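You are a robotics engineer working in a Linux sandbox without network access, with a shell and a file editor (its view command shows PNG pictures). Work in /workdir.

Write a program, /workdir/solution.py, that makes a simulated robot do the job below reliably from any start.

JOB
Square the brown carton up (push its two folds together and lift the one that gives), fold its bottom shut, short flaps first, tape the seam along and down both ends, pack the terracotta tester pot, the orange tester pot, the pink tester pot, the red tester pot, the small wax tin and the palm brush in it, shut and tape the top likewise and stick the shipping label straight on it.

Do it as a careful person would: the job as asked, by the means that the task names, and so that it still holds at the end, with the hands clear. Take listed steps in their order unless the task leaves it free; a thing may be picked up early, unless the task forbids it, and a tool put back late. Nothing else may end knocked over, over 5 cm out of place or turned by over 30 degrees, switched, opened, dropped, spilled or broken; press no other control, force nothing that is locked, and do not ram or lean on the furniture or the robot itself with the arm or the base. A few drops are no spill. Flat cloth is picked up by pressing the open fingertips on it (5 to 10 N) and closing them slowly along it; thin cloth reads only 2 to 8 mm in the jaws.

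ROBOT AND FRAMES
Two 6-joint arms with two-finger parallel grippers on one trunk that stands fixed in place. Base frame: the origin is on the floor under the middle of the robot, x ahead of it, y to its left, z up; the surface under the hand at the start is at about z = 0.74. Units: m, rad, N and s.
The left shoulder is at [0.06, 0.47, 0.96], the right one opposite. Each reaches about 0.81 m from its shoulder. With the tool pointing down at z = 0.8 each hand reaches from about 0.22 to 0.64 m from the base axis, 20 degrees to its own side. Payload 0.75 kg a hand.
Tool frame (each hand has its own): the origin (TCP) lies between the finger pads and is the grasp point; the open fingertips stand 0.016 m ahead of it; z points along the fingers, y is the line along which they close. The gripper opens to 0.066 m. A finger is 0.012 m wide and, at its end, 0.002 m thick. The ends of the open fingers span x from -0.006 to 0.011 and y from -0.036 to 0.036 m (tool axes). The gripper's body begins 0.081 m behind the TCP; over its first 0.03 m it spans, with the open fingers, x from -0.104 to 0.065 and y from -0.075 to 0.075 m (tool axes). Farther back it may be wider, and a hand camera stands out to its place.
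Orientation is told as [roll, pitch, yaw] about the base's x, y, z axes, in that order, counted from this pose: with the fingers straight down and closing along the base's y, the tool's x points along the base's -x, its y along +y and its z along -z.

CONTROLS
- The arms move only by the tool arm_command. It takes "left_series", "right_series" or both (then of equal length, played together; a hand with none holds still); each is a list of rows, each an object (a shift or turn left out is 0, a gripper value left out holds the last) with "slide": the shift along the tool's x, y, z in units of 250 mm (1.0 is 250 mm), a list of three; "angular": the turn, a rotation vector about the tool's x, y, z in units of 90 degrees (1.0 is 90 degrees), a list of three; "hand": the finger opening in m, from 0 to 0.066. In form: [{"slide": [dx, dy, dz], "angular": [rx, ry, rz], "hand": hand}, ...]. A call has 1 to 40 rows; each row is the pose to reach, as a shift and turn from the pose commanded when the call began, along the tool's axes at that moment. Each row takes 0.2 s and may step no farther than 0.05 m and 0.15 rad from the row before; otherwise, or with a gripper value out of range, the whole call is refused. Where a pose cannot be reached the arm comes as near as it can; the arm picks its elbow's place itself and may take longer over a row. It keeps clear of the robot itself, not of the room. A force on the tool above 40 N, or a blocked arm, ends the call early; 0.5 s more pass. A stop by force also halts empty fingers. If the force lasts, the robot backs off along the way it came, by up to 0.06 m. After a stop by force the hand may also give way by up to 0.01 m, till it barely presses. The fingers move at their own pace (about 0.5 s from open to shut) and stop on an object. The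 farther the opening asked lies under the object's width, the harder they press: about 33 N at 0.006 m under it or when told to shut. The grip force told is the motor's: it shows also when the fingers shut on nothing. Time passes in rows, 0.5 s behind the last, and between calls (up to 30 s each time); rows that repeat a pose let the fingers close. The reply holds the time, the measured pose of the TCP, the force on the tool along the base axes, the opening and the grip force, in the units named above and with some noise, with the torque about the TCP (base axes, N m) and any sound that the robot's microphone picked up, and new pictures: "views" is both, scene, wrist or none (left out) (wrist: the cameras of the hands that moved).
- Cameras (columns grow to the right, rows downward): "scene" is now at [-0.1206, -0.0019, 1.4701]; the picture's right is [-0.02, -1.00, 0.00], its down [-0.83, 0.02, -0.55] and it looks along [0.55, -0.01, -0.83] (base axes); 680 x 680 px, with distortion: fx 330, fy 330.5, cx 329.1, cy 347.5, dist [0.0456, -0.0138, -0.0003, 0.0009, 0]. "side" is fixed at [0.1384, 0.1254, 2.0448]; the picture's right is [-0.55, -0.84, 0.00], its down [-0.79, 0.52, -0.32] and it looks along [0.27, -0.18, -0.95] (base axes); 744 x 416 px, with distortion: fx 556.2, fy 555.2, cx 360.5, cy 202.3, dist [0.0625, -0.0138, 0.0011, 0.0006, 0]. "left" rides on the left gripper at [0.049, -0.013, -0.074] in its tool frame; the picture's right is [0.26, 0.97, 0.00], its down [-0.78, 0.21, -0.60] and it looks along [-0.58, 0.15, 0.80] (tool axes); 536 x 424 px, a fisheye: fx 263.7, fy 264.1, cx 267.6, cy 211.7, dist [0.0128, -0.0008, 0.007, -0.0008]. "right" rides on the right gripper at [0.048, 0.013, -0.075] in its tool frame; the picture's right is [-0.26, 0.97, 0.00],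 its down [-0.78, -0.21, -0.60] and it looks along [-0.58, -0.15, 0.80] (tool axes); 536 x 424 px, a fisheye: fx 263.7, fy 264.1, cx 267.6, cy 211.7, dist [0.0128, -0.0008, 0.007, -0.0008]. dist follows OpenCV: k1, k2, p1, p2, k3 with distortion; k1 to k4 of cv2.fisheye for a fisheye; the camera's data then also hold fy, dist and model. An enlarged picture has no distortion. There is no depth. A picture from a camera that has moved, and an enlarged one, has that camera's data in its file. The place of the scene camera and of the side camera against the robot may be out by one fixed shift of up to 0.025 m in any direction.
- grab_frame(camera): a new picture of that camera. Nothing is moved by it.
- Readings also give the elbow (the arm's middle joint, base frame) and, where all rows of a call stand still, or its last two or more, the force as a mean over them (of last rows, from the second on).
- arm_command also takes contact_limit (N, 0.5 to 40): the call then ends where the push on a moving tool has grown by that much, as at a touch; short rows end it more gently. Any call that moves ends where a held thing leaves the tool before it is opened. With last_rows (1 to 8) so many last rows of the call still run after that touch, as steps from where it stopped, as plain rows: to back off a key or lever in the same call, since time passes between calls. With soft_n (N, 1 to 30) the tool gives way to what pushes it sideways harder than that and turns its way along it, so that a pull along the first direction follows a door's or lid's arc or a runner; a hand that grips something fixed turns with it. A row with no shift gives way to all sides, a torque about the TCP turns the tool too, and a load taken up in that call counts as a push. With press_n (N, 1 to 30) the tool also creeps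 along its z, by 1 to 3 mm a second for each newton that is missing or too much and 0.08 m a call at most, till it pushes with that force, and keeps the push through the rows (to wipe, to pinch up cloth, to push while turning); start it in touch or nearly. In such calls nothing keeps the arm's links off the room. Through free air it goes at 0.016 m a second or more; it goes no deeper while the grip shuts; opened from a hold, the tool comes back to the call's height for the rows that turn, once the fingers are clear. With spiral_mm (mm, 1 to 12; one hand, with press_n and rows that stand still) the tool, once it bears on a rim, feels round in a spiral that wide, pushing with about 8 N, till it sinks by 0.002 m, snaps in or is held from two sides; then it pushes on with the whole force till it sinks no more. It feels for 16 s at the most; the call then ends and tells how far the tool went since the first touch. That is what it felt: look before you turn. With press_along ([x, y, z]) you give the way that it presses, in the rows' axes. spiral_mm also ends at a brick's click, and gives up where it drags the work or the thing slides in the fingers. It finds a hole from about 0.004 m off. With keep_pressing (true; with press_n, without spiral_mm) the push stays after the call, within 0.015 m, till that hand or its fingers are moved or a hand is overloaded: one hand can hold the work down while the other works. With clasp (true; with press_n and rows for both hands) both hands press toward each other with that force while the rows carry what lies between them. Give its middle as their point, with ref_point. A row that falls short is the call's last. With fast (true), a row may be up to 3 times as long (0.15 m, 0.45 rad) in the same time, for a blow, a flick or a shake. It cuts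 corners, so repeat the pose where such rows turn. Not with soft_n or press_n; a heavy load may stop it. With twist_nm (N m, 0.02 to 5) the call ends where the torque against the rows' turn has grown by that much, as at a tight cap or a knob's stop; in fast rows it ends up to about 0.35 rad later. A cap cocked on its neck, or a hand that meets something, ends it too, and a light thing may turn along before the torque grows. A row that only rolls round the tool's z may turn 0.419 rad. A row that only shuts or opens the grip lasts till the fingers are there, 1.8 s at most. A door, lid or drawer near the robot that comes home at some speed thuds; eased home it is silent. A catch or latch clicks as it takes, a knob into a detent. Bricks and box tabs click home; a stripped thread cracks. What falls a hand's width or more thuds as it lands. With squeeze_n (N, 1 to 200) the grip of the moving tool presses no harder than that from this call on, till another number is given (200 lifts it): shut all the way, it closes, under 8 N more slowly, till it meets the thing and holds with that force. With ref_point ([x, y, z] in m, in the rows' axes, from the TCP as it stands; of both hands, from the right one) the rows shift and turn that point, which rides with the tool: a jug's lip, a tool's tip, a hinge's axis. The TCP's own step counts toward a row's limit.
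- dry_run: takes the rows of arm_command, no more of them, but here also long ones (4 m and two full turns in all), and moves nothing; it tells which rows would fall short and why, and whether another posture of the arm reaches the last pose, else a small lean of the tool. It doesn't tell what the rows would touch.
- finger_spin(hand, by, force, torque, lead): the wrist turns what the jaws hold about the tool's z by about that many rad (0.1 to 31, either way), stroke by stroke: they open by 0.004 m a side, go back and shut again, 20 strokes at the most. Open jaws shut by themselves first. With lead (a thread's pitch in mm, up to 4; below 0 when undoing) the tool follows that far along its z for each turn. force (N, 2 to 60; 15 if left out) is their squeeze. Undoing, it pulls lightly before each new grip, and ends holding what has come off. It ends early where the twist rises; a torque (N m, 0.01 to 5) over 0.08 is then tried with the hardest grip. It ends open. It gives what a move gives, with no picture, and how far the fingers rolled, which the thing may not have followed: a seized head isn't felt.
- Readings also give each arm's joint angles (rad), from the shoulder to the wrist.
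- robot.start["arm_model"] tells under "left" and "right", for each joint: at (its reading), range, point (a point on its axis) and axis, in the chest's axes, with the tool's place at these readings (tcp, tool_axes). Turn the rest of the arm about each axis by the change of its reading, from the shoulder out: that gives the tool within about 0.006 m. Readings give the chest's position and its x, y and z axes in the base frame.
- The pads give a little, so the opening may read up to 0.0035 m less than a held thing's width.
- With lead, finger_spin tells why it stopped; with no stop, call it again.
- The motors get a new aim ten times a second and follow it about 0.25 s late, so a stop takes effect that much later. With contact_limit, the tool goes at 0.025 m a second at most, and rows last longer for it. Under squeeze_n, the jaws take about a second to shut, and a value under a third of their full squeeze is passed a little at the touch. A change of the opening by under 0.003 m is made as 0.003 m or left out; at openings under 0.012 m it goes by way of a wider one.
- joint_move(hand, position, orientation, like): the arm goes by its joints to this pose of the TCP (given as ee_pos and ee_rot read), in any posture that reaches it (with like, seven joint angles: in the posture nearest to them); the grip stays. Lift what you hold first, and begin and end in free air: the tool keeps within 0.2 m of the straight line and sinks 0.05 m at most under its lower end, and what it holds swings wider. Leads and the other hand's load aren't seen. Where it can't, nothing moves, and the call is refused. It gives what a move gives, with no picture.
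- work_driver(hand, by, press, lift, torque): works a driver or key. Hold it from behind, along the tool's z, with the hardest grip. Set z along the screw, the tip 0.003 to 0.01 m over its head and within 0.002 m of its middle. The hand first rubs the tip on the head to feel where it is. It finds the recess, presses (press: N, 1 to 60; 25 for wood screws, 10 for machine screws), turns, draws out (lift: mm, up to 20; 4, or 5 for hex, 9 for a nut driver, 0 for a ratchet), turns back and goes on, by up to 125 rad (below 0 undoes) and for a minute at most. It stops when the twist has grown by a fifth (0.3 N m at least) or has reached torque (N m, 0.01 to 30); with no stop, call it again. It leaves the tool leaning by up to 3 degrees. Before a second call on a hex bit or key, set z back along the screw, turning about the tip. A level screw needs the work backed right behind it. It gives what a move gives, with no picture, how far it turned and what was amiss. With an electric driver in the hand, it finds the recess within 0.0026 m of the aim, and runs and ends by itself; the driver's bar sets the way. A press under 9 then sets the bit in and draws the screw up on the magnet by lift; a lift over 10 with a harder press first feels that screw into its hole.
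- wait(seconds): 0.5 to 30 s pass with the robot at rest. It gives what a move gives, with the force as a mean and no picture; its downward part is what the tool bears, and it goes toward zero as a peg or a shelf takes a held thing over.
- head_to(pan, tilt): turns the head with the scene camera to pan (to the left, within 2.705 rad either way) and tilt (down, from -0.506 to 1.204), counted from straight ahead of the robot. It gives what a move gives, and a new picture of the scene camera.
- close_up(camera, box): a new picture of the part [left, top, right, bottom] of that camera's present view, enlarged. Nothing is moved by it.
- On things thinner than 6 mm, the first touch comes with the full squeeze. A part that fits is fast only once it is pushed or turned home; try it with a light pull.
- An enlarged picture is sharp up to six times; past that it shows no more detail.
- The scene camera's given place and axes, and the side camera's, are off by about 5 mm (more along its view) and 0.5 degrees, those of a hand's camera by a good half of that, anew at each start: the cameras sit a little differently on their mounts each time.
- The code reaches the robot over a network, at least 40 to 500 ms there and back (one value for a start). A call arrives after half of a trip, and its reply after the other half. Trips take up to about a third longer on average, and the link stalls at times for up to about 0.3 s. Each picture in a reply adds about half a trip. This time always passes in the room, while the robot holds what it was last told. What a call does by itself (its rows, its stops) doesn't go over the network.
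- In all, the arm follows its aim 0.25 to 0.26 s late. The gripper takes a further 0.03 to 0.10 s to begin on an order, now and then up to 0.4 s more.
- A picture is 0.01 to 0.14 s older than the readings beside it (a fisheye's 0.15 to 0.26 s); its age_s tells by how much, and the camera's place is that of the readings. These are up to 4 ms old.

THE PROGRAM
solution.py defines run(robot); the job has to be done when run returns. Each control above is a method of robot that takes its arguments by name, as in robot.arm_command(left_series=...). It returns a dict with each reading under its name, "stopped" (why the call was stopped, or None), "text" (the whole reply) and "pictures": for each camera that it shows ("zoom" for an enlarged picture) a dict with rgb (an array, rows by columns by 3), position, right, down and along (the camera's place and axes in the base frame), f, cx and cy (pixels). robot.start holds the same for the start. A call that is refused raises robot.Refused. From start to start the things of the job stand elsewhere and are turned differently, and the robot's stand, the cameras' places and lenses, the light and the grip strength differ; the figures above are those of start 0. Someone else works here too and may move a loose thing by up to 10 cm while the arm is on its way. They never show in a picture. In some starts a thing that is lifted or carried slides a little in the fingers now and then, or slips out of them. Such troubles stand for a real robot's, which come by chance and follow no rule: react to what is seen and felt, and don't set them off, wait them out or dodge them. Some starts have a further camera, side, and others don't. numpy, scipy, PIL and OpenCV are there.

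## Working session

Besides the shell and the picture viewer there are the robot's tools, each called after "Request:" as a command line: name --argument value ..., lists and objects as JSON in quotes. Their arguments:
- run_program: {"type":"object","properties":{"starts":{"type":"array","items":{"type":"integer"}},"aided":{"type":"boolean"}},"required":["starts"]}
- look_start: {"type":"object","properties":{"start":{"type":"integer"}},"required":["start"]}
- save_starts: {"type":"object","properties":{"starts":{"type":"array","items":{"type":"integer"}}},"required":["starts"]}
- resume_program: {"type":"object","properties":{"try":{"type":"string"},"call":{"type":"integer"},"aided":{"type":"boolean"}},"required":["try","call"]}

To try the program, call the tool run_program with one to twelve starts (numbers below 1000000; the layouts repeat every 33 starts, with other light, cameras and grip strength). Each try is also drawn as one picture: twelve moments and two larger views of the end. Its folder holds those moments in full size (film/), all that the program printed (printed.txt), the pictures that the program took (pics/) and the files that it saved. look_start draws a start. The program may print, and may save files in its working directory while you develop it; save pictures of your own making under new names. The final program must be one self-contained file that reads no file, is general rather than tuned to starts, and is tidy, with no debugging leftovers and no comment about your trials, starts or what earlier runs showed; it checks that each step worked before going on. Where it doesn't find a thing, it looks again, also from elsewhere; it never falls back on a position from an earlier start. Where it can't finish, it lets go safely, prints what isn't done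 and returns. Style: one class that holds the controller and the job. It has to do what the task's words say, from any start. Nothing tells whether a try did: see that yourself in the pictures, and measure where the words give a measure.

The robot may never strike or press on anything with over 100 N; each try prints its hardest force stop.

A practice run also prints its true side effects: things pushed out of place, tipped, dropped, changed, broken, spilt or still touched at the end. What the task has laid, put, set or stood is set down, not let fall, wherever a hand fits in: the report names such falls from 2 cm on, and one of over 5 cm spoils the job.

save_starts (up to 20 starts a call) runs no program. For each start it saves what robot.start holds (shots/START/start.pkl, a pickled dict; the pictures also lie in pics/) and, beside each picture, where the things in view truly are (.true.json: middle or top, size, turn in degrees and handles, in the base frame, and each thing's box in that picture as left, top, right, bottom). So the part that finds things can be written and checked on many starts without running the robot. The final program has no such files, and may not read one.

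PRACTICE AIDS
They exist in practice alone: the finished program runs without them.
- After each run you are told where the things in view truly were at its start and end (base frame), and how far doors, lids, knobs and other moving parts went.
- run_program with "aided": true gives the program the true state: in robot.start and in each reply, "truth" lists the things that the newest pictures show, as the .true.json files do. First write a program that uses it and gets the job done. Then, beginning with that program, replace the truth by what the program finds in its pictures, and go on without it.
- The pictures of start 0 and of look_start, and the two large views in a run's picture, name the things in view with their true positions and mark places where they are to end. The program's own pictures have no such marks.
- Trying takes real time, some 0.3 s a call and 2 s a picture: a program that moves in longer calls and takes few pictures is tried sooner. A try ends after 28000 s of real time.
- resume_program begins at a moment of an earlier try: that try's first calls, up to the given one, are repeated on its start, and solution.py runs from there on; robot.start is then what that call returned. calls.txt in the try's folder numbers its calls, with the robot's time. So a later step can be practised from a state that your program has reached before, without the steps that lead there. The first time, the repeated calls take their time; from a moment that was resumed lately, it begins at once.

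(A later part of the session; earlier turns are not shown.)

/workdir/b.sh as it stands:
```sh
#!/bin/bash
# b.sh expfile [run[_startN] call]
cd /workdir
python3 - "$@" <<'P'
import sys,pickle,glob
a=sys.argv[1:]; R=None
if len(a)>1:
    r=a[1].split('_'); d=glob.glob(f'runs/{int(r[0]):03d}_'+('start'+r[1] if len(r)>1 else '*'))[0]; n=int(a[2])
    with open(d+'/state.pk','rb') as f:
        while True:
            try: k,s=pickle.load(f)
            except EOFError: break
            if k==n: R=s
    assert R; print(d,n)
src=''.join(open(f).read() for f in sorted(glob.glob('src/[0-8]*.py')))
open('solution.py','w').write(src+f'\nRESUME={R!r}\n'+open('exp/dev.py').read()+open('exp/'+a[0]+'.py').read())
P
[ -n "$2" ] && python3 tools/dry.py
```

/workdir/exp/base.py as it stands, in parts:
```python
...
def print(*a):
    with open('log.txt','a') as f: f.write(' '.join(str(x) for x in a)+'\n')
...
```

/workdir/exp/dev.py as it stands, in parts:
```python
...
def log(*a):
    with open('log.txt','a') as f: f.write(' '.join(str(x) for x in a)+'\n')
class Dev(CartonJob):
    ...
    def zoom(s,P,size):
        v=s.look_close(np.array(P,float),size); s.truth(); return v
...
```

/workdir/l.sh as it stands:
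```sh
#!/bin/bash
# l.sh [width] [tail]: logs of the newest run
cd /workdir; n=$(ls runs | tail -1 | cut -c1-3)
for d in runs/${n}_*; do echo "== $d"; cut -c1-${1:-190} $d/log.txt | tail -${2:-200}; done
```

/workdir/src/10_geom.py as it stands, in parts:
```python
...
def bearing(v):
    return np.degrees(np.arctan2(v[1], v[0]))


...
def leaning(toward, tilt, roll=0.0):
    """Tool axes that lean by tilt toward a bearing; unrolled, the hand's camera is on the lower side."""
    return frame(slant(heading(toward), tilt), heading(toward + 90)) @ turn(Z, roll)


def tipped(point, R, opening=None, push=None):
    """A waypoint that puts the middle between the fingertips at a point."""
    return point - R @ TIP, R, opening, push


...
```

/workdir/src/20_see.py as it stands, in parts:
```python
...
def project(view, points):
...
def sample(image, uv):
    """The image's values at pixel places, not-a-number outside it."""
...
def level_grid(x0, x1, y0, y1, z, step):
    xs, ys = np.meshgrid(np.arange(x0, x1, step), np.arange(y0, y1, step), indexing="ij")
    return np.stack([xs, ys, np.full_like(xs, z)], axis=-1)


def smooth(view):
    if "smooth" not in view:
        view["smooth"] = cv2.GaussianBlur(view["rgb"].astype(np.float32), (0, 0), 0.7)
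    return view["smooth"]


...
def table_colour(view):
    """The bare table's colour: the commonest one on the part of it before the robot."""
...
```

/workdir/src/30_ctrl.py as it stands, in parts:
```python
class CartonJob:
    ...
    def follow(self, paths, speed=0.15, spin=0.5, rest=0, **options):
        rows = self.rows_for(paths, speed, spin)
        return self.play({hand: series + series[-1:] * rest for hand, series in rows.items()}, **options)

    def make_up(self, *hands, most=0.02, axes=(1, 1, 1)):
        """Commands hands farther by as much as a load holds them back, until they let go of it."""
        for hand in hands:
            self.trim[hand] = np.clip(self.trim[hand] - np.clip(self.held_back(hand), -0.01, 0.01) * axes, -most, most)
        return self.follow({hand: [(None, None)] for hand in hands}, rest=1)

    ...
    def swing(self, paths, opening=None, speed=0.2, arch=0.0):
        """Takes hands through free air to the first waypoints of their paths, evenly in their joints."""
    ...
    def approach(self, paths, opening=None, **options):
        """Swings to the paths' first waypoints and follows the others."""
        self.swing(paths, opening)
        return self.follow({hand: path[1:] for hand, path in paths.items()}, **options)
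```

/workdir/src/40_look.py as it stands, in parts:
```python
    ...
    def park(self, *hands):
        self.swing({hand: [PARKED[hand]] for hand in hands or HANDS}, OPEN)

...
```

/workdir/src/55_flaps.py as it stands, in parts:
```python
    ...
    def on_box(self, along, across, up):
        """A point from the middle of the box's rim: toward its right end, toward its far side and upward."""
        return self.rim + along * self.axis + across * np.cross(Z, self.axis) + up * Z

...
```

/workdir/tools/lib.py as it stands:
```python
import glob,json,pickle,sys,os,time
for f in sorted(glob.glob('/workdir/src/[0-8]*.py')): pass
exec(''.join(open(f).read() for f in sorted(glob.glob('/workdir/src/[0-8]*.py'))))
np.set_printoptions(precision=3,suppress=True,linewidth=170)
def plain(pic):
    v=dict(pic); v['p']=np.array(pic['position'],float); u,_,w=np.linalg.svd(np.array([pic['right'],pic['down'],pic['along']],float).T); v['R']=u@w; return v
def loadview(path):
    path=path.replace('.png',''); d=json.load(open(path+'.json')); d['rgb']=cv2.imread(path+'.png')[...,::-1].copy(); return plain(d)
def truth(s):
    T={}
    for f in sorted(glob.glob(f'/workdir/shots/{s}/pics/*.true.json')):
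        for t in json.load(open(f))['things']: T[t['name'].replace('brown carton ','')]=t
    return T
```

```bash
cd /workdir && python3 tools/m.py last -k zoom,left -c 4 -s 390 && ./l.sh 160 | grep -v '^  @'
```

```text
runs/076_start22 9
== runs/076_start22
90
#299 t=689 l tip=[0.523 0.224 0.876] d=[ 0 -1  1] dR=[0 0 0] F=[-4  3  3] o=23.8 g=0
#300 joints l by 0.00 in 0.8s [ 0 -2  1] [ 0.  -0.1 -0.5] 
#301 t=692 l tip=[0.558 0.226 0.818] d=[0 1 1] dR=[0 0 0] F=[-4  2  4] o=23.8 g=0
#302 t=692 l tip=[0.559 0.225 0.817] d=[1 0 0] dR=[0 0 0] F=[-3  3  3] o=23.8 g=0
#304 t=694 l tip=[0.597 0.223 0.815] d=[ 0 -2  0] dR=[0 0 0] F=[-6  3  4] o=23.8 g=0
#305 t=696 l tip=[0.597 0.224 0.814] d=[ 0 -1 -1] dR=[ 0  0 -1] F=[ 3 -3 -3] o=23.8 g=0
#307 t=697 l tip=[0.598 0.225 0.817] d=[1 0 2] dR=[0 0 0] F=[ 1 -3  1] o=0.0 g=33
   label {'centre': [0.64, 0.225, 0.819], 'yaw': -90.0, 'tilt': 0, 'foot_top_z': [0.815, 0.823], 'size': [0.076, 0.114, 0.0]}
#309 t=698 l tip=[0.598 0.226 0.829] d=[ 1  1 -1] dR=[0 0 0] F=[ 5 -4 -6] o=0.0 g=33
   label {'centre': [0.639, 0.227, 0.825], 'yaw': -90.0, 'tilt': 11, 'foot_top_z': [0.815, 0.835], 'size': [0.076, 0.114, 0.0]}
#311 t=700 l tip=[0.602 0.225 0.853] d=[-1  0 -2] dR=[0 0 0] F=[ 1 -2 -5] o=0.0 g=33
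   label {'centre': [0.64, 0.225, 0.837], 'yaw': -90.0, 'tilt': 26, 'foot_top_z': [0.815, 0.859], 'size': [0.076, 0.114, 0.0]}
#313 t=702 l tip=[0.603 0.225 0.883] d=[ 0  0 -2] dR=[0 0 0] F=[ 5 -4 -6] o=0.0 g=33
   label {'centre': [0.64, 0.226, 0.866], 'yaw': -90.0, 'tilt': 27, 'foot_top_z': [0.843, 0.889], 'size': [0.076, 0.114, 0.0]}
#315 t=704 l tip=[0.564 0.225 0.925] d=[1 0 0] dR=[0 0 0] F=[ 6 -4 -5] o=0.0 g=33
   label {'centre': [0.601, 0.226, 0.908], 'yaw': -90.0, 'tilt': 27, 'foot_top_z': [0.885, 0.931], 'size': [0.076, 0.114, 0.0]}
```

View /workdir/tmp/m.png

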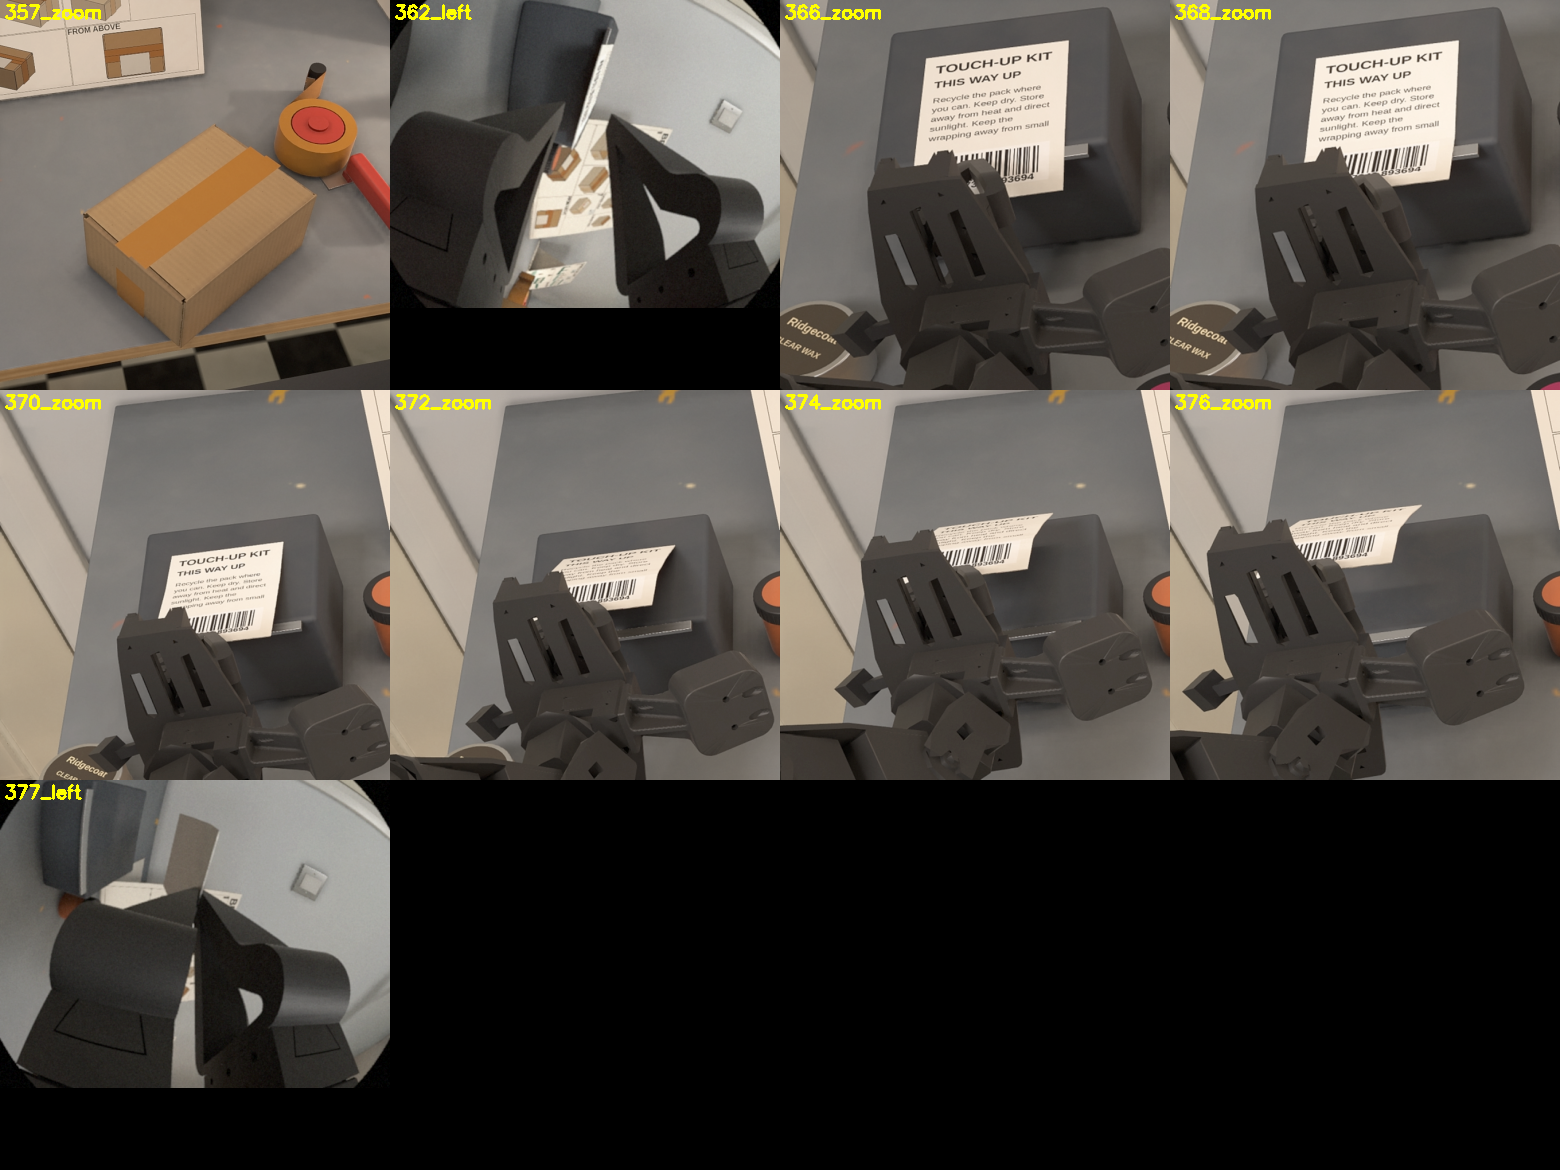

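```bash
cd /workdir && cat > exp/e54.py <<'E'
def lab(b):
    t=b.T.get('shipping label')
    log('   label',t and (np.round(np.array([b.axis,np.cross(Z,b.axis),Z])@(t['centre']-b.rim)*1000),t['yaw'],t['tilt'],t['foot_top_z']))
def script(b):
    b.quiet=False; c=-.04; W=(b.on_box(0,c,.02),.28)
    def left(x,z,tilt=72,o=None): return tipped(b.on_box(x,c,z),leaning(bearing(b.axis),tilt,90),o)
    def right(x,z,push=None,cc=c): return tipped(b.on_box(x,cc,z),leaning(bearing(b.axis)+180,10),.04,push)
    b.swing({'left':[left(-.035,.09,78),left(-.04,.01)]}); b.make_up('left'); b.zoom(*W); lab(b)
    for w in (left(-.033,.045,78),left(-.04,.025,76),left(-.043,.008)):
        b.follow({'left':[w]},speed=.04); b.zoom(*W); lab(b)
    b.approach({'right':[right(.02,.06),right(.02,.01)]},.04)
    b.follow({'right':[right(.02,.003,-6*Z)]},speed=.03); b.zoom(*W); lab(b)
    b.follow({'left':[left(-.043,.012,o=.01)]},rest=2); b.zoom(*W); lab(b)
    b.follow({'left':[left(-.075,.014)]},speed=.03); b.zoom(*W); lab(b)
    b.follow({'left':[left(-.13,.05)]},speed=.08); b.follow({'right':[right(.02,.06,0)]}); b.zoom(*W); lab(b)
    b.park(); b.zoom(*W); lab(b)
E
./b.sh e54 76 317
```

```text
runs/076_start22 317
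DRY #330: hands 20 mm apart [('left', [-28, 58, -59]), ('right', [-113, 21, -100])]
DRY #331: hands 9 mm apart [('left', [9, 58, -59]), ('right', [-113, -21, -100])]
DRY #333: hands 17 mm apart [('left', [-9, 29, -51]), ('right', [-113, -4, -100])]
DRY #335: hands 24 mm apart [('left', [9, 29, -51]), ('right', [-113, -21, -100])]
DRY t=42 ok
```

Request:
resume_program --try "076_start22" --call 317 --aided true

```text
start 22: the program ran to its end; ended at 752 s after 27 calls; force stops 0; side effects: none; picture: runs/077_start22/film.png
truly, at the start (base frame, m): brown carton middle [0.48, -0.005, 0.742], turned -90.0 degrees; terracotta tester pot middle [0.656, 0.117, 0.766], turned 44.0 degrees; brown carton inside top [0.435, -0.005, 0.823], turned -90.0 degrees; orange tester pot middle [0.316, 0.181, 0.766], turned 121.0 degrees; pink tester pot middle [0.449, 0.139, 0.766], turned -119.0 degrees; red tester pot middle [0.467, 0.268, 0.766], turned -69.0 degrees; small wax tin middle [0.548, 0.328, 0.754], turned -126.0 degrees; palm brush middle [0.35, 0.31, 0.771], turned 65.0 degrees; shipping label middle [0.64, 0.225, 0.815], turned -90.0 degrees; brown carton left bottom flap middle [0.393, 0.025, 0.748], turned to 0.0 degrees (shut 90.0, open 0.0); brown carton front bottom flap middle [0.389, -0.005, 0.742], turned to 0.0 degrees (shut 90.0, open 0.0); brown carton left wall middle [0.48, 0.025, 0.748], turned to 2.0 degrees (shut 90.0, open 0.0); brown carton back bottom flap middle [0.389, -0.165, 0.751], turned to 0.0 degrees (shut 90.0, open 0.0); brown carton back wall middle [0.48, -0.165, 0.751], turned to 178.0 degrees (shut 90.0, open 0.0); brown carton left top flap middle [0.567, 0.025, 0.748], turned to 0.0 degrees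 (shut 90.0, open 0.0); brown carton front top flap middle [0.571, -0.005, 0.742], turned to 0.0 degrees (shut 90.0, open 0.0)
truly, at the end (base frame, m): brown carton middle [0.473, -0.153, 0.792], turned -59.0 degrees; terracotta tester pot middle [0.656, 0.117, 0.766], turned 44.0 degrees; orange tester pot middle [0.316, 0.181, 0.766], turned 121.0 degrees; pink tester pot middle [0.449, 0.139, 0.766], turned -119.0 degrees; red tester pot middle [0.467, 0.268, 0.766], turned -69.0 degrees; small wax tin middle [0.548, 0.328, 0.754], turned -126.0 degrees; palm brush middle [0.35, 0.31, 0.771], turned 65.0 degrees; shipping label middle [0.372, -0.218, 0.846], turned -148.0 degrees; spindle middle [0.415, -0.665, 0.808], turned -90.0 degrees; spindle middle [0.415, -0.725, 0.808], turned -90.0 degrees; brown carton right top flap middle [0.441, -0.259, 0.839], turned to 90.0 degrees (shut 90.0, open 0.0); brown carton back top flap middle [0.37, -0.22, 0.843], turned to 90.3 degrees (shut 90.0, open 0.0); brown carton back wall middle [0.335, -0.241, 0.792], turned to 91.2 degrees (shut 90.0, open 0.0); brown carton right wall middle [0.462, -0.293, 0.792], turned to 88.8 degrees (shut 90.0, open 0.0); red tape gun middle [0.517, -0.421, 0.769], turned 10.0 degrees; cracked spindle middle [0.57, -0.753, 0.818], turned -90.0 degrees
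truly, parts that move: brown carton left bottom flap turns from 90 (shut) to 0 (open) degrees: 0 at the start, 0 to 89.7 on the way, 89.7 at the end; brown carton front bottom flap turns from 90 (shut) to 0 (open) degrees: 0 at the start, 0 to 0 on the way, 0 at the end; brown carton left wall turns from 90 (shut) to 0 (open) degrees: 2 at the start, 2 to 88.8 on the way, 88.8 at the end; brown carton back bottom flap turns from 90 (shut) to 0 (open) degrees: 0 at the start, 0 to 0 on the way, 0 at the end; brown carton back wall turns from 90 (shut) to 0 (open) degrees: 178 at the start, 91.2 to 178 on the way, 91.2 at the end; brown carton left top flap turns from 90 (shut) to 0 (open) degrees: 0 at the start, 0 to 90 on the way, 90 at the end; brown carton front top flap turns from 90 (shut) to 0 (open) degrees: 0 at the start, 0 to 90.3 on the way, 90.2 at the end; brown carton right top flap turns from 90 (shut) to 0 (open) degrees: 90 at the start, 89.9 to 90 on the way, 90 at the end
```

```bash
cd /workdir && python3 tools/m.py last -k zoom,left -c 4 -s 390 && ./l.sh 160 | grep -v '^  @'
```

```text
runs/077_start22 10
== runs/077_start22
#318 t=709 l tip=[ 0.351 -0.189  0.935] d=[-2  0  2] dR=[0 0 0] F=[-4  9  3] o=0.0 g=33
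#319 joints l by 0.01 in 0.9s [-2 -2  1] [-0.1  0.2 -0.2] 
#320 t=711 l tip=[ 0.354 -0.188  0.93 ] d=[ 1  1 -3] dR=[0 0 0] F=[ 1 -3 -1] o=0.0 g=33
   label (array([  3., -41.,  69.]), -148.0, 28, [0.888, 0.936])
#322 t=713 l tip=[ 0.356 -0.19   0.888] d=[2 0 0] dR=[0 0 0] F=[-5  7  4] o=0.0 g=33
   label (array([  5., -40.,  26.]), -148.0, 28, [0.846, 0.893])
#324 t=715 l tip=[ 0.353 -0.182  0.866] d=[ 3  2 -2] dR=[0 0 0] F=[ 0 -2  2] o=0.0 g=33
   label (array([  2., -39.,  15.]), -148.0, 15, [0.844, 0.871])
#326 t=716 l tip=[ 0.351 -0.18   0.851] d=[2 1 0] dR=[0 0 0] F=[-2  9  3] o=0.0 g=33
   label (array([  0., -39.,   8.]), -148.0, 2, [0.845, 0.857])
#328 t=725 r tip=[ 0.382 -0.233  0.901] d=[ 0  2 -2] dR=[0 0 0] F=[-7 -4  0] o=39.8 g=0
#329 joints r by 0.01 in 0.8s [ 0  3 -2] [ 0.1 -0.1  0.4] 
#330 t=726 r tip=[ 0.381 -0.234  0.853] d=[-1  1  0] dR=[0 0 0] F=[1 1 2] o=39.8 g=0
#331 t=728 r tip=[ 0.38  -0.235  0.846] d=[-2  0  0] dR=[0 0 1] F=[-1  0 13] o=39.9 g=0
   label (array([  1., -40.,   8.]), -148.0, 0, [0.845, 0.857])
#333 t=729 l tip=[ 0.351 -0.18   0.856] d=[3 1 1] dR=[0 0 0] F=[ 4 -9 -6] o=10.0 g=0
   label (array([  1., -40.,   8.]), -148.0, 0, [0.844, 0.858])
#335 t=731 l tip=[ 0.335 -0.153  0.856] d=[ 4  1 -1] dR=[0 0 0] F=[ 2 -9 -5] o=10.0 g=0
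   label (array([  0., -39.,   3.]), -148.0, 0, [0.844, 0.847])
#337 t=733 l tip=[ 0.305 -0.107  0.892] d=[ 2  1 -1] dR=[0 0 0] F=[ 3 -9 -4] o=10.0 g=0
#338 t=734 r tip=[ 0.379 -0.234  0.902] d=[-3  1 -1] dR=[0 0 1] F=[-1  0 -4] o=39.8 g=0
   label (array([  0., -39.,   3.]), -148.0, 0, [0.844, 0.847])
#340 t=742 l tip=[0.295 0.42  0.984] d=[-1  0  0] dR=[0 0 0] F=[ 5 -2  2] o=66.0 g=0
#341 joints l by 0.00 in 0.8s [-1  0  0] [-0.   0.1 -0.1] 
#342 t=751 r tip=[ 0.275 -0.52   0.984] d=[0 0 0] dR=[0 0 0] F=[6 1 3] o=65.8 g=0
#343 joints r by 0.01 in 0.9s [-1 -1  0] [-0.3 -0.3  0.1] 
   label (array([  0., -39.,   3.]), -148.0, 0, [0.844, 0.847])
```

View /workdir/tmp/m.png

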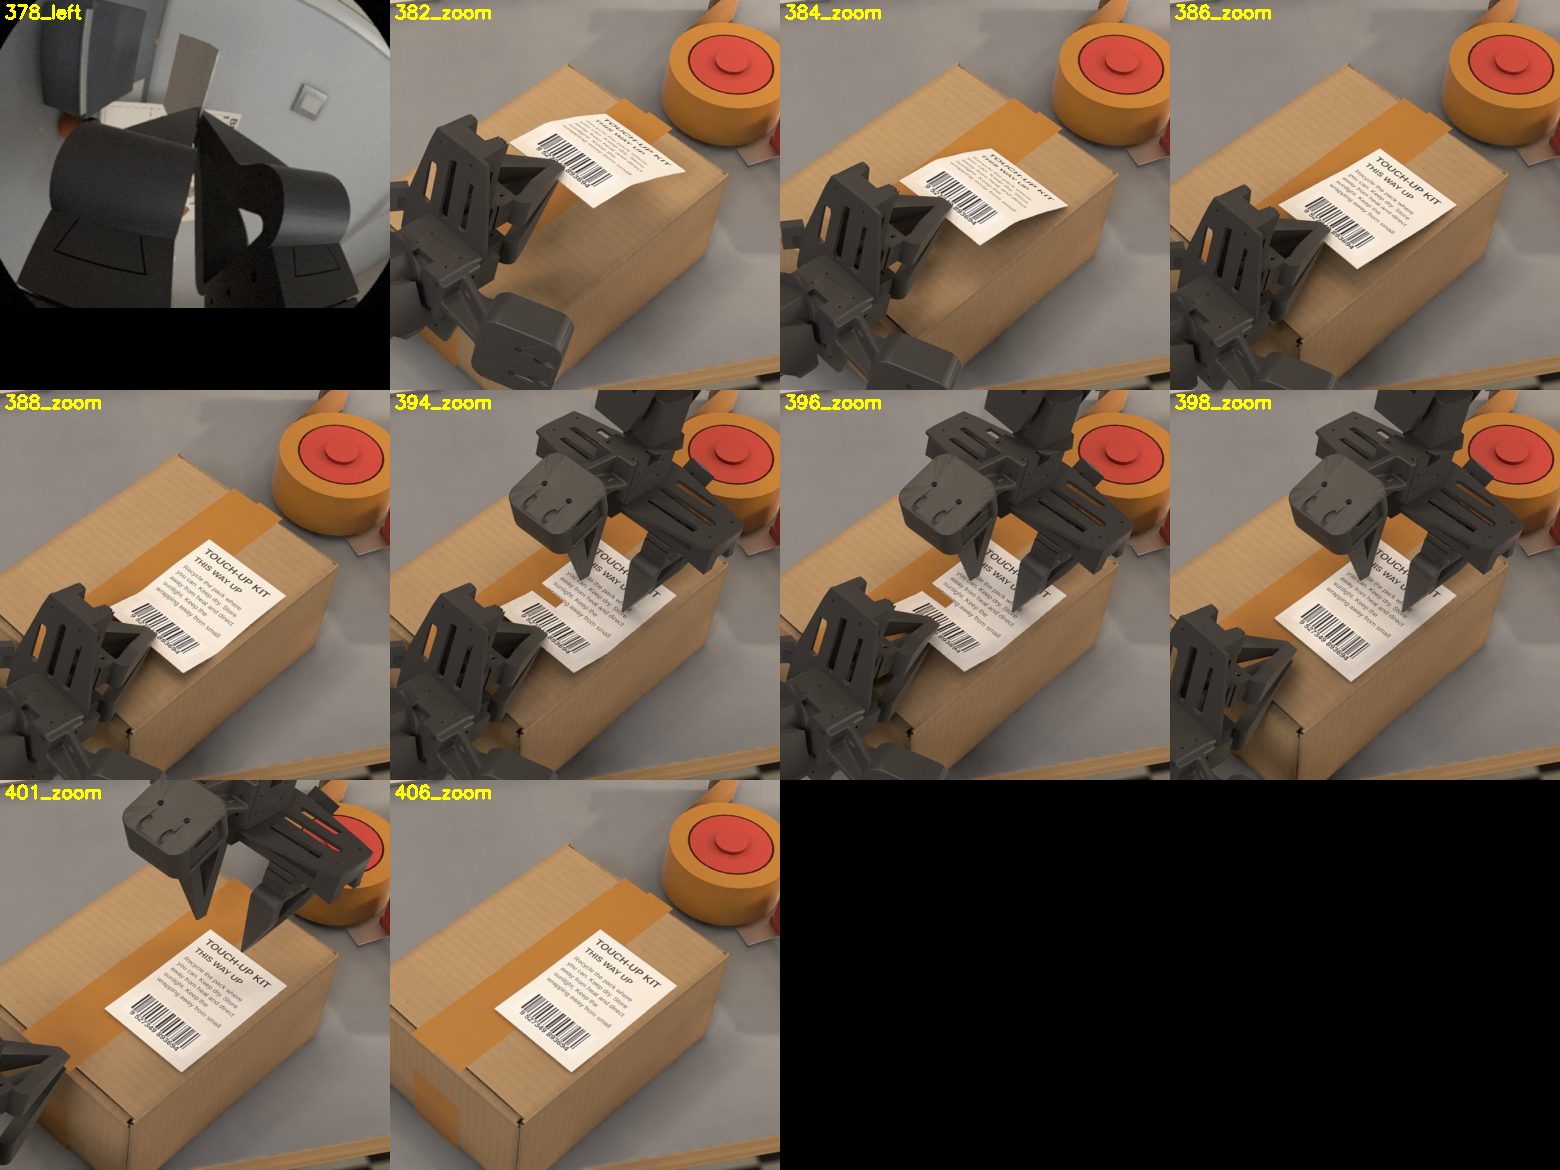

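```bash
cd /workdir
cat tools/lay.py; python3 tools/lay.py; ls tmp
```

```text
import json,numpy as np,glob,cv2
def load(s):
    T={}
    for f in sorted(glob.glob(f'shots/{s}/pics/*.true.json')):
        for t in json.load(open(f))['things']: T[t['name'].replace('brown carton ','')]=t
    return T
def hd(a): return np.array([np.cos(np.radians(a)),np.sin(np.radians(a))])
def carton(T):
    t=T['inside']; yaw=t['yaw']; 
    fw=T.get('brown carton')
    c=np.array(t['top'][:2])+0.045*hd(yaw+90)
    return c+0.08*hd(yaw),yaw
if __name__=='__main__':
    ims=[]
    for s in range(23):
        T=load(s); im=np.full((230,400,3),255,np.uint8)
        P=lambda p:(int((0.45-p[1])*320),int((0.85-p[0])*320))
        def rect(c,yaw,a,b,col):
            u,v=hd(yaw),hd(yaw+90); cv2.polylines(im,[np.array([P(c+u*a*i+v*b*j) for i,j in((1,1),(1,-1),(-1,-1),(-1,1))])],True,col,1,cv2.LINE_AA)
        cv2.line(im,P((0.23,0.45)),P((0.23,-0.8)),(180,180,180)); cv2.line(im,P((0.15,0)),P((0.85,0)),(210,210,210))
        c,yaw=carton(T); rect(c,yaw,0.19,0.13,(0,90,160)); rect(c,yaw,0.19,0.05,(0,90,160)); cv2.circle(im,P(c-0.19*hd(yaw)),3,(0,0,0),-1)
        for n,t in T.items():
            if 'pot' in n or n in('palm brush','small wax tin'): cv2.circle(im,P(t['centre']),int(t['size'][0]*160),(200,0,0),1,cv2.LINE_AA)
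            if n=='label feeder': rect(np.array(t['centre'][:2]),t['yaw'],0.06,0.06,(0,120,0))
            if n=='shipping label': rect(np.array(t['centre'][:2]),t['yaw'],0.038,0.057,(0,200,0))
            if n=='red tape gun':
                u,v=hd(t['yaw']),hd(t['yaw']+90); r=np.array(t['centre'][:2])+0.0355*u+0.01*v
                cv2.circle(im,P(r),17,(0,0,220),1); cv2.line(im,P(r-0.062*u-0.021*v),P(r-0.187*u-0.021*v),(0,0,220),4); cv2.circle(im,P(r+0.104*u-0.06*v),4,(0,0,220),-1)
        cv2.putText(im,f'{s} yaw {yaw:.0f}',(4,16),0,0.5,(0,0,0),1); cv2.rectangle(im,(0,0),(399,229),(0,0,0)); ims.append(im)
    ims.append(ims[0]*0+255)
    cv2.imwrite('tmp/m.png',np.vstack([np.hstack(ims[i:i+4]) for i in range(0,24,4)]))
    T=load(11)
    for n,t in T.items():
        if 'flap' in n or 'wall' in n or n=='brown carton': print(n,{k:v for k,v in t.items() if k not in('name','box')})
brown carton {'centre': [0.43, -0.155, 0.742], 'size': [0.22, 0.101, 0.004], 'yaw': -90.0, 'tilt': 0, 'foot_top_z': [0.74, 0.743]}
left wall {'centre': [0.43, -0.125, 0.748], 'moves': 'turns', 'axis': [-1.0, 0.0, 0.0], 'pivot': [0.43, -0.205, 0.749], 'now': 2.0, 'shut_open': [90.0, 0.0]}
left bottom flap {'centre': [0.343, -0.125, 0.748], 'handles': [[0.31, -0.151, 0.749]], 'moves': 'turns', 'axis': [0.0, -1.0, 0.03], 'pivot': [0.383, -0.125, 0.748], 'now': 0.0, 'shut_open': [90.0, 0.0]}
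front bottom flap {'centre': [0.339, -0.155, 0.742], 'handles': [[0.306, -0.119, 0.742]], 'moves': 'turns', 'axis': [0.0, 1.0, 0.0], 'pivot': [0.379, -0.155, 0.742], 'now': 0.0, 'shut_open': [90.0, 0.0]}
back wall {'centre': [0.43, -0.315, 0.751], 'moves': 'turns', 'axis': [-1.0, 0.0, 0.0], 'pivot': [0.43, -0.425, 0.749], 'now': 178.0, 'shut_open': [90.0, 0.0]}
back bottom flap {'centre': [0.339, -0.315, 0.751], 'handles': [[0.306, -0.351, 0.751]], 'moves': 'turns', 'axis': [0.0, -1.0, 0.0], 'pivot': [0.379, -0.315, 0.751], 'now': 0.0, 'shut_open': [90.0, 0.0]}
left top flap {'centre': [0.517, -0.125, 0.748], 'handles': [[0.55, -0.125, 0.748]], 'moves': 'turns', 'axis': [0.0, 1.0, -0.03], 'pivot': [0.477, -0.125, 0.748], 'now': 0.0, 'shut_open': [90.0, 0.0]}
front top flap {'centre': [0.521, -0.155, 0.742], 'handles': [[0.554, -0.155, 0.742]], 'moves': 'turns', 'axis': [0.0, -1.0, 0.0], 'pivot': [0.481, -0.155, 0.742], 'now': 0.0, 'shut_open': [90.0, 0.0]}
a.png
b.png
dry
lay.png
m.png
m0.png
m1.png
pnp17.pk
pnp22.pk
q.py
t.py
```

View /workdir/tmp/m.png

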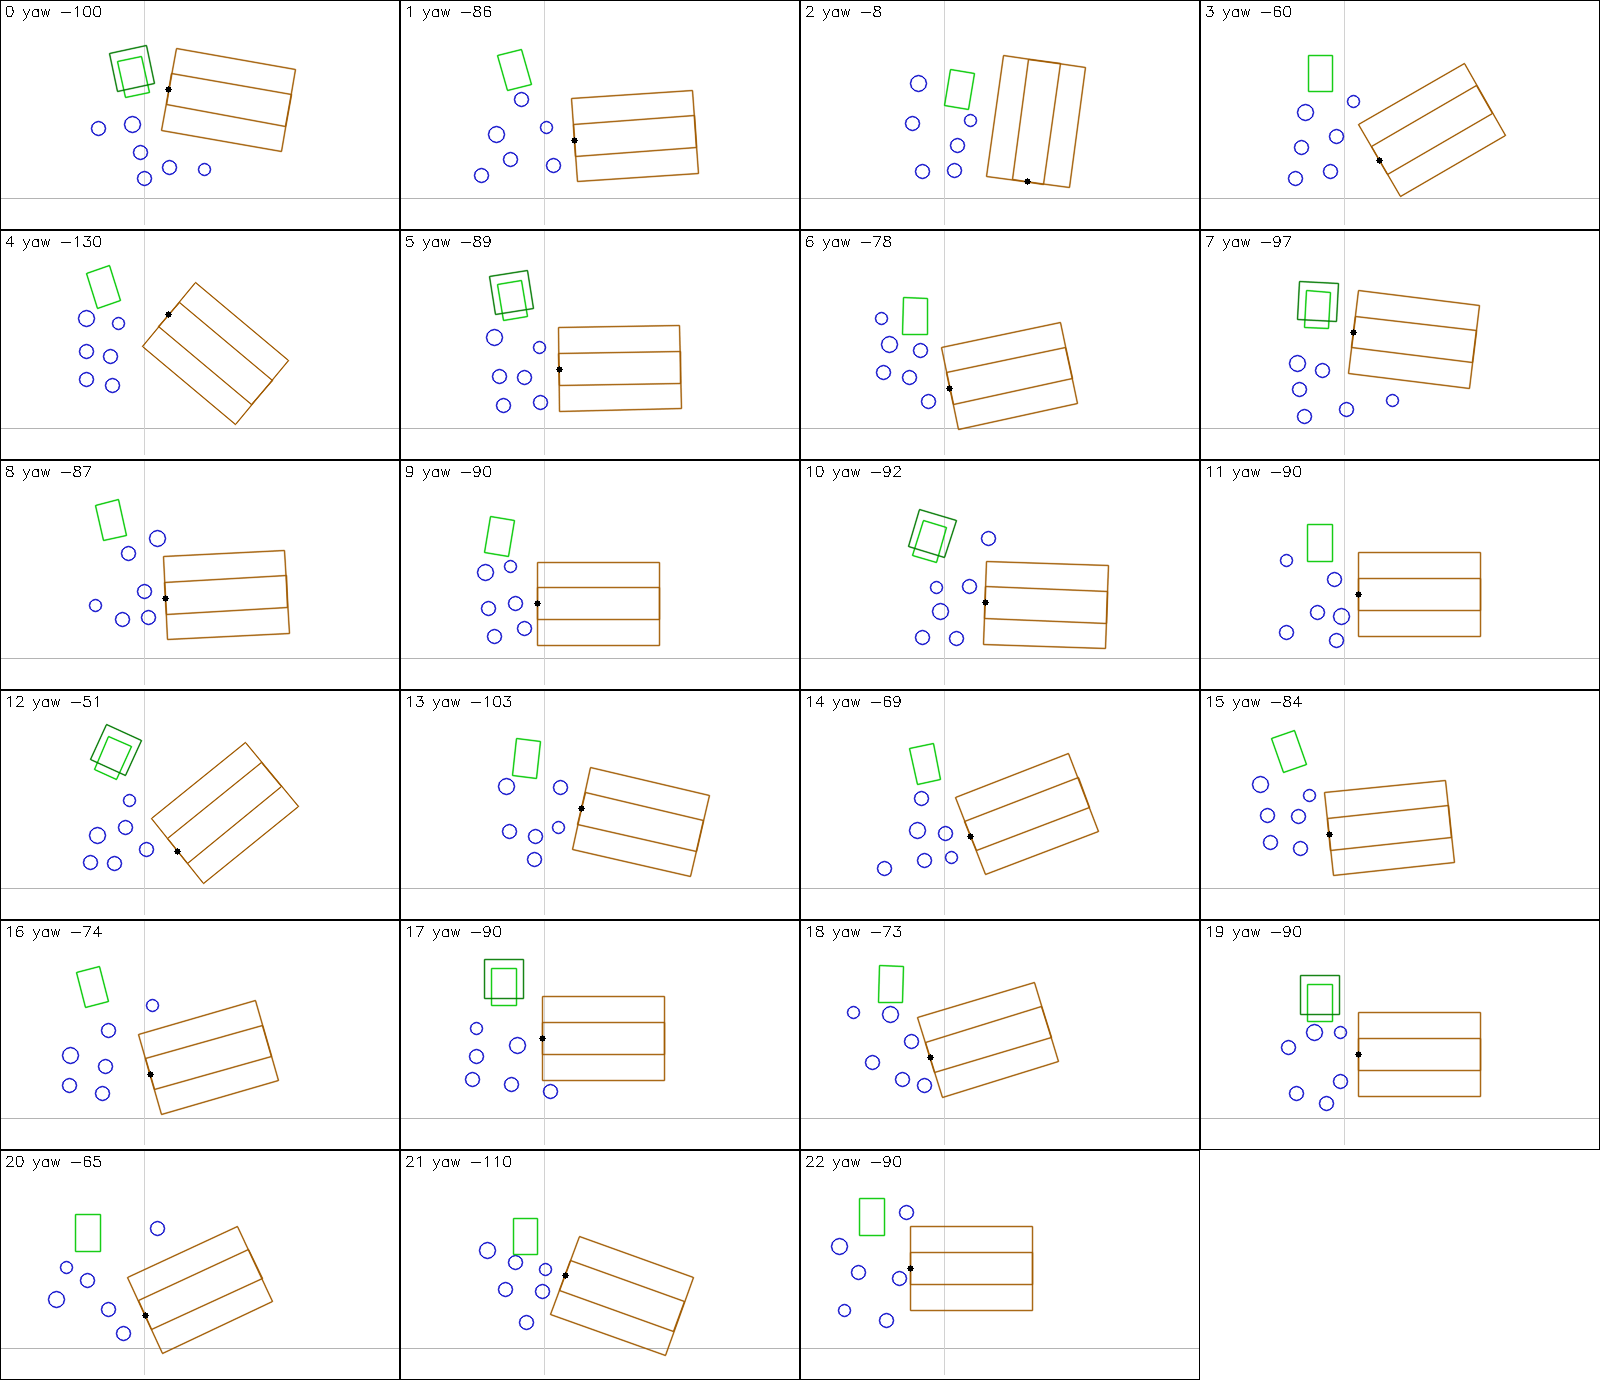

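```bash
cd /workdir && python3 - <<'E'
import sys; sys.path.insert(0,'tools')
from lib import *
ims=[]
for s in range(0,23):
    v=loadview(f'shots/{s}/pics/000_scene')
    g=level_grid(.18,.80,-.85,.42,.76,.0032)[::-1,::-1]
    im=np.nan_to_num(sample(v['rgb'].astype(np.float32),project(v,g))).astype(np.uint8).copy()
    cv2.putText(im,str(s),(3,14),0,.5,(255,255,0),1); ims.append(im)
ims.append(ims[0]*0)
cv2.imwrite('tmp/m.png',np.vstack([np.hstack(ims[i:i+4]) for i in range(0,24,4)])[...,::-1])
E
```

```text
(no output)
```

View /workdir/tmp/m.png

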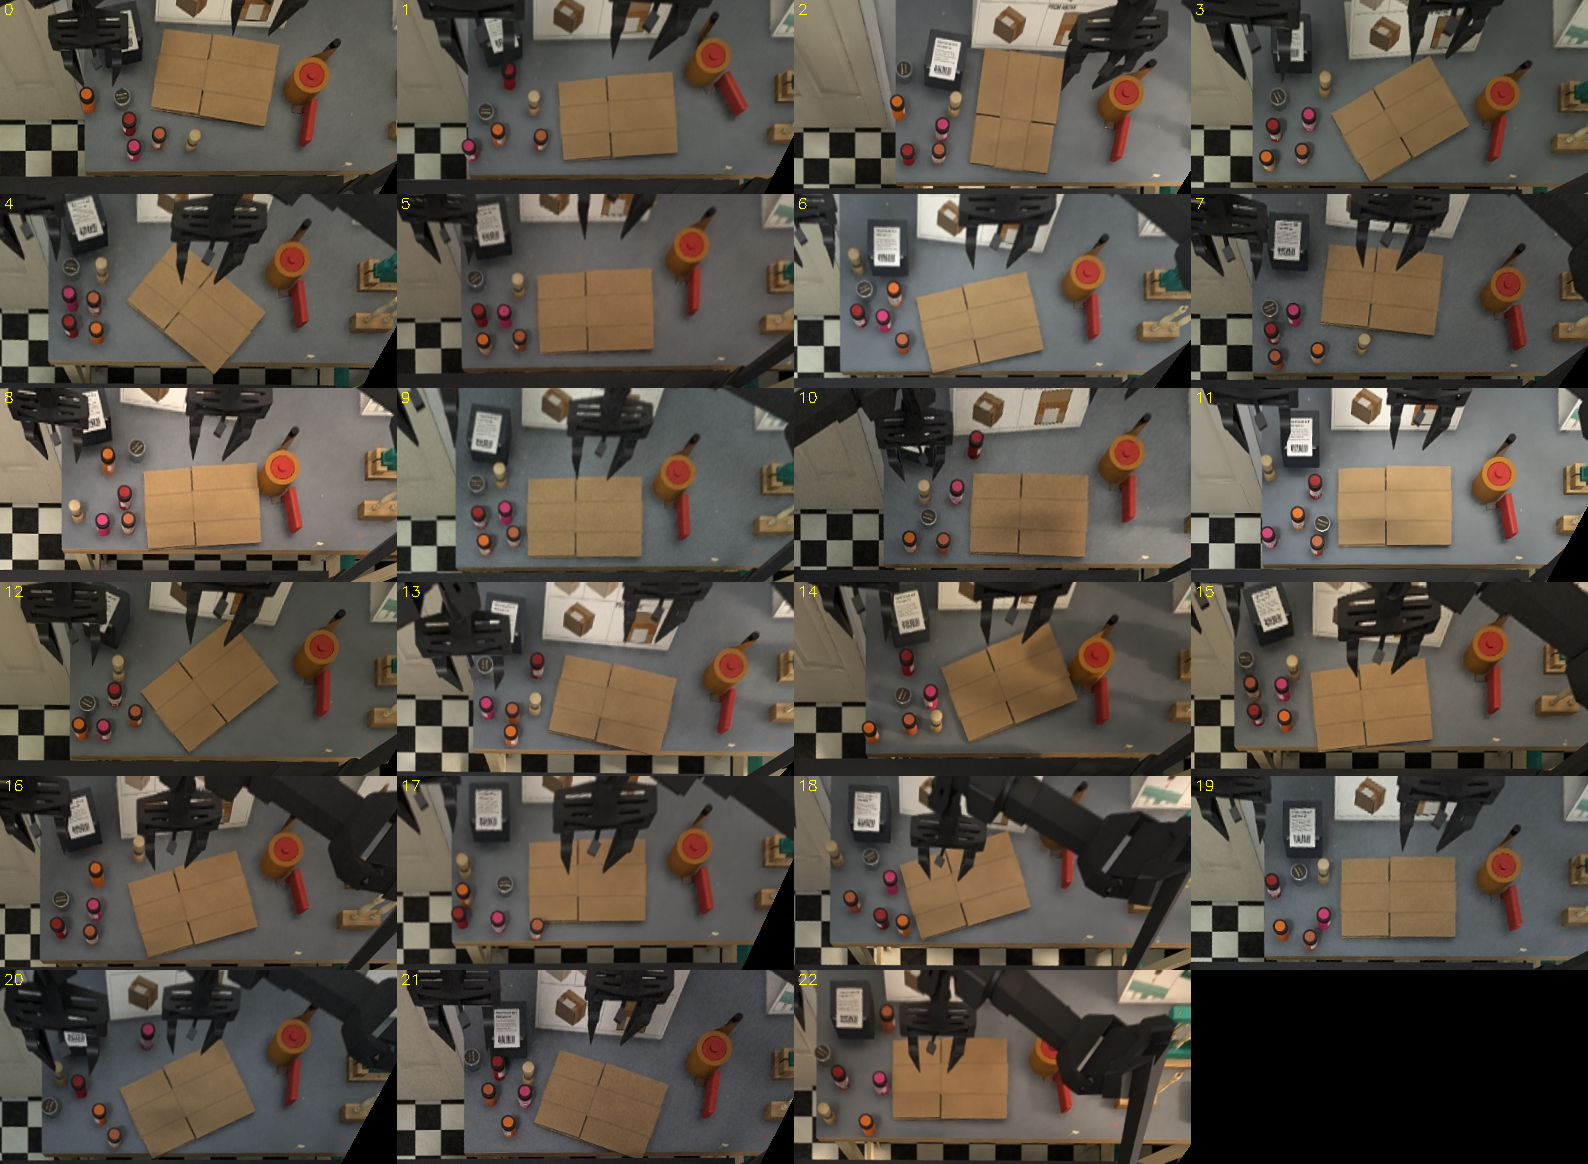

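```bash
cd /workdir && python3 - <<'E'
import sys; sys.path.insert(0,'tools')
from lib import *
from collections import defaultdict
def feat(t): s=t.sum(-1); return np.stack([s/3,(t[...,0]-t[...,2])/s,(t[...,1]-(t[...,0]+t[...,2])/2)/s],-1)
S=defaultdict(list)
for s in range(23):
    v=loadview(f'shots/{s}/pics/000_scene'); tc=table_colour(v); S['tablergb'].append(tc)
    F=feat(smooth(v)/tc).reshape(-1,3); F=F[np.isfinite(F).all(1)]
    g=level_grid(.27,.62,-.65,.12,.76,.002); G=feat(np.nan_to_num(sample(smooth(v),project(v,g)),nan=1)/tc).reshape(-1,3)
    c=G[(G[:,1]>.12)&(G[:,1]<.36)&(abs(G[:,2])<.04)&(G[:,0]>.7)]; S['card'].append(np.median(c,0))
    c=G[(G[:,1]>.3)&(G[:,2]<-.1)&(g.reshape(-1,3)[:,1]<-.35)]; S['red'].append(np.median(c,0))
    c=G[(G[:,1]>.4)&(G[:,2]>-.06)&(g.reshape(-1,3)[:,1]<-.35)]; S['roll'].append(np.median(c,0))
    c=G[(abs(G[:,1])<.08)&(G[:,0]>.55)&(G[:,0]<1.6)]; S['table5'].append(np.percentile(c,5,axis=0)); S['table95'].append(np.percentile(c,95,axis=0))
for k,a in S.items(): a=np.array(a); print(k,np.nanmin(a,0),np.nanmedian(a,0),np.nanmax(a,0))
# zooms of start 22
tc=table_colour(loadview('runs/072_start22/pics/266_zoom'))
def at(f,pts):
    v=loadview(f); im=cv2.GaussianBlur(v['rgb'].astype(np.float32),(0,0),2); k=im.shape[0]/520
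    for n,(x,y) in pts.items(): print('  ',n,feat(im[int(y*k),int(x*k)]/tc))
print(tc,loadview('runs/072_start22/pics/266_zoom')['rgb'].shape)
at('runs/072_start22/pics/266_zoom',dict(terra=(52,203),terrabody=(52,228),pink=(37,326),pinkbody=(45,357),orange=(5,435),tape=(251,380),leftwall=(230,330),near=(380,330),inner=(260,260),innerfar=(300,220),floor=(330,290),edge=(200,455),hub=(440,200),roll=(420,185),handle=(505,260),table=(130,300),tableR=(490,340),shadow=(215,370)))
at('runs/072_start22/pics/267_zoom',dict(brushtop=(245,215),bristle=(290,265),ferrule=(300,295),knob=(320,330),table=(400,150)))
at('runs/072_start22/pics/268_zoom',dict(label=(325,250),feeder=(390,160),front=(300,360),tin=(30,490),rim=(70,444),cap=(470,255),table=(300,450),card=(505,100)))
for i in (8,10,12,14,16,18):
  for f in glob.glob(f'runs/017*/pics/*_left.png')[i//2-4:i//2-3]+glob.glob(f'runs/017*/pics/*_right.png')[i//2-4:i//2-3]: print(f[-12:],table_colour(loadview(f)),end=' ')
E
```

```text
tablergb [76.968 75.727 71.295] [91.46  95.085 89.882] [130.176 127.855 130.29 ]
card [1.101 0.197 0.   ] [1.166 0.207 0.002] [1.216 0.22  0.008]
red [ 0.593  0.413 -0.202] [ 0.788  0.462 -0.192] [ 0.857  0.514 -0.178]
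roll [ 0.577  0.41  -0.01 ] [ 0.621  0.417 -0.005] [ 0.75   0.458 -0.   ]
table5 [ 0.654 -0.02  -0.007] [ 0.721 -0.008 -0.004] [ 0.765 -0.004 -0.003]
table95 [1.077 0.025 0.002] [1.138 0.041 0.003] [1.346 0.05  0.006]
[106.302 100.908  95.734] (680, 680, 3)
   terra [ 0.949  0.377 -0.08 ]
   terrabody [ 0.559  0.392 -0.081]
   pink [ 1.081  0.274 -0.247]
   pinkbody [ 1.016  0.083 -0.044]
   orange [ 1.067  0.488 -0.063]
   tape [ 0.651  0.35  -0.005]
   leftwall [0.774 0.184 0.007]
   near [0.747 0.201 0.004]
   inner [0.527 0.196 0.003]
   innerfar [0.588 0.2   0.006]
   floor [0.876 0.2   0.   ]
   edge [0.295 0.254 0.002]
   hub [ 0.871  0.483 -0.205]
   roll [ 0.983  0.423 -0.003]
   handle [ 0.935  0.463 -0.194]
   table [1.02  0.002 0.   ]
   tableR [ 1.122  0.021 -0.002]
   shadow [ 0.678  0.    -0.002]
   brushtop [1.356 0.152 0.017]
   bristle [0.843 0.18  0.014]
   ferrule [0.692 0.019 0.001]
   knob [0.793 0.224 0.011]
   table [0.742 0.003 0.004]
   label [2.185 0.022 0.002]
   feeder [ 0.568 -0.009  0.   ]
   front [ 0.363 -0.027 -0.006]
   tin [0.647 0.119 0.014]
   rim [0.957 0.042 0.007]
   cap [ 0.229  0.023 -0.005]
   table [ 0.901 -0.001  0.   ]
   card [1.811 0.04  0.004]
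025_left.png [105.612 104.307 100.688] 34_right.png [142.299 134.451 122.49 ] 000_left.png [96.865 92.907 83.377] 32_right.png [112.863 108.957 100.913] 015_left.png [116.827 114.553 109.859] 40_right.png [143.081 136.97  126.524] 012_left.png [105.435 103.414  98.942] 37_right.png [125.648 119.865 109.551] 019_left.png [111.29  109.189 104.142] 00_right.png [141.761 134.487 124.231] 009_left.png [102.274 100.914  97.099] 46_right.png [134.622 127.996 117.186] 
numpy/_core/fromnumeric.py:3860: RuntimeWarning: Mean of empty slice.
  return _methods._mean(a, axis=axis, dtype=dtype,
numpy/_core/_methods.py:136: RuntimeWarning: invalid value encountered in divide
  ret = um.true_divide(
```

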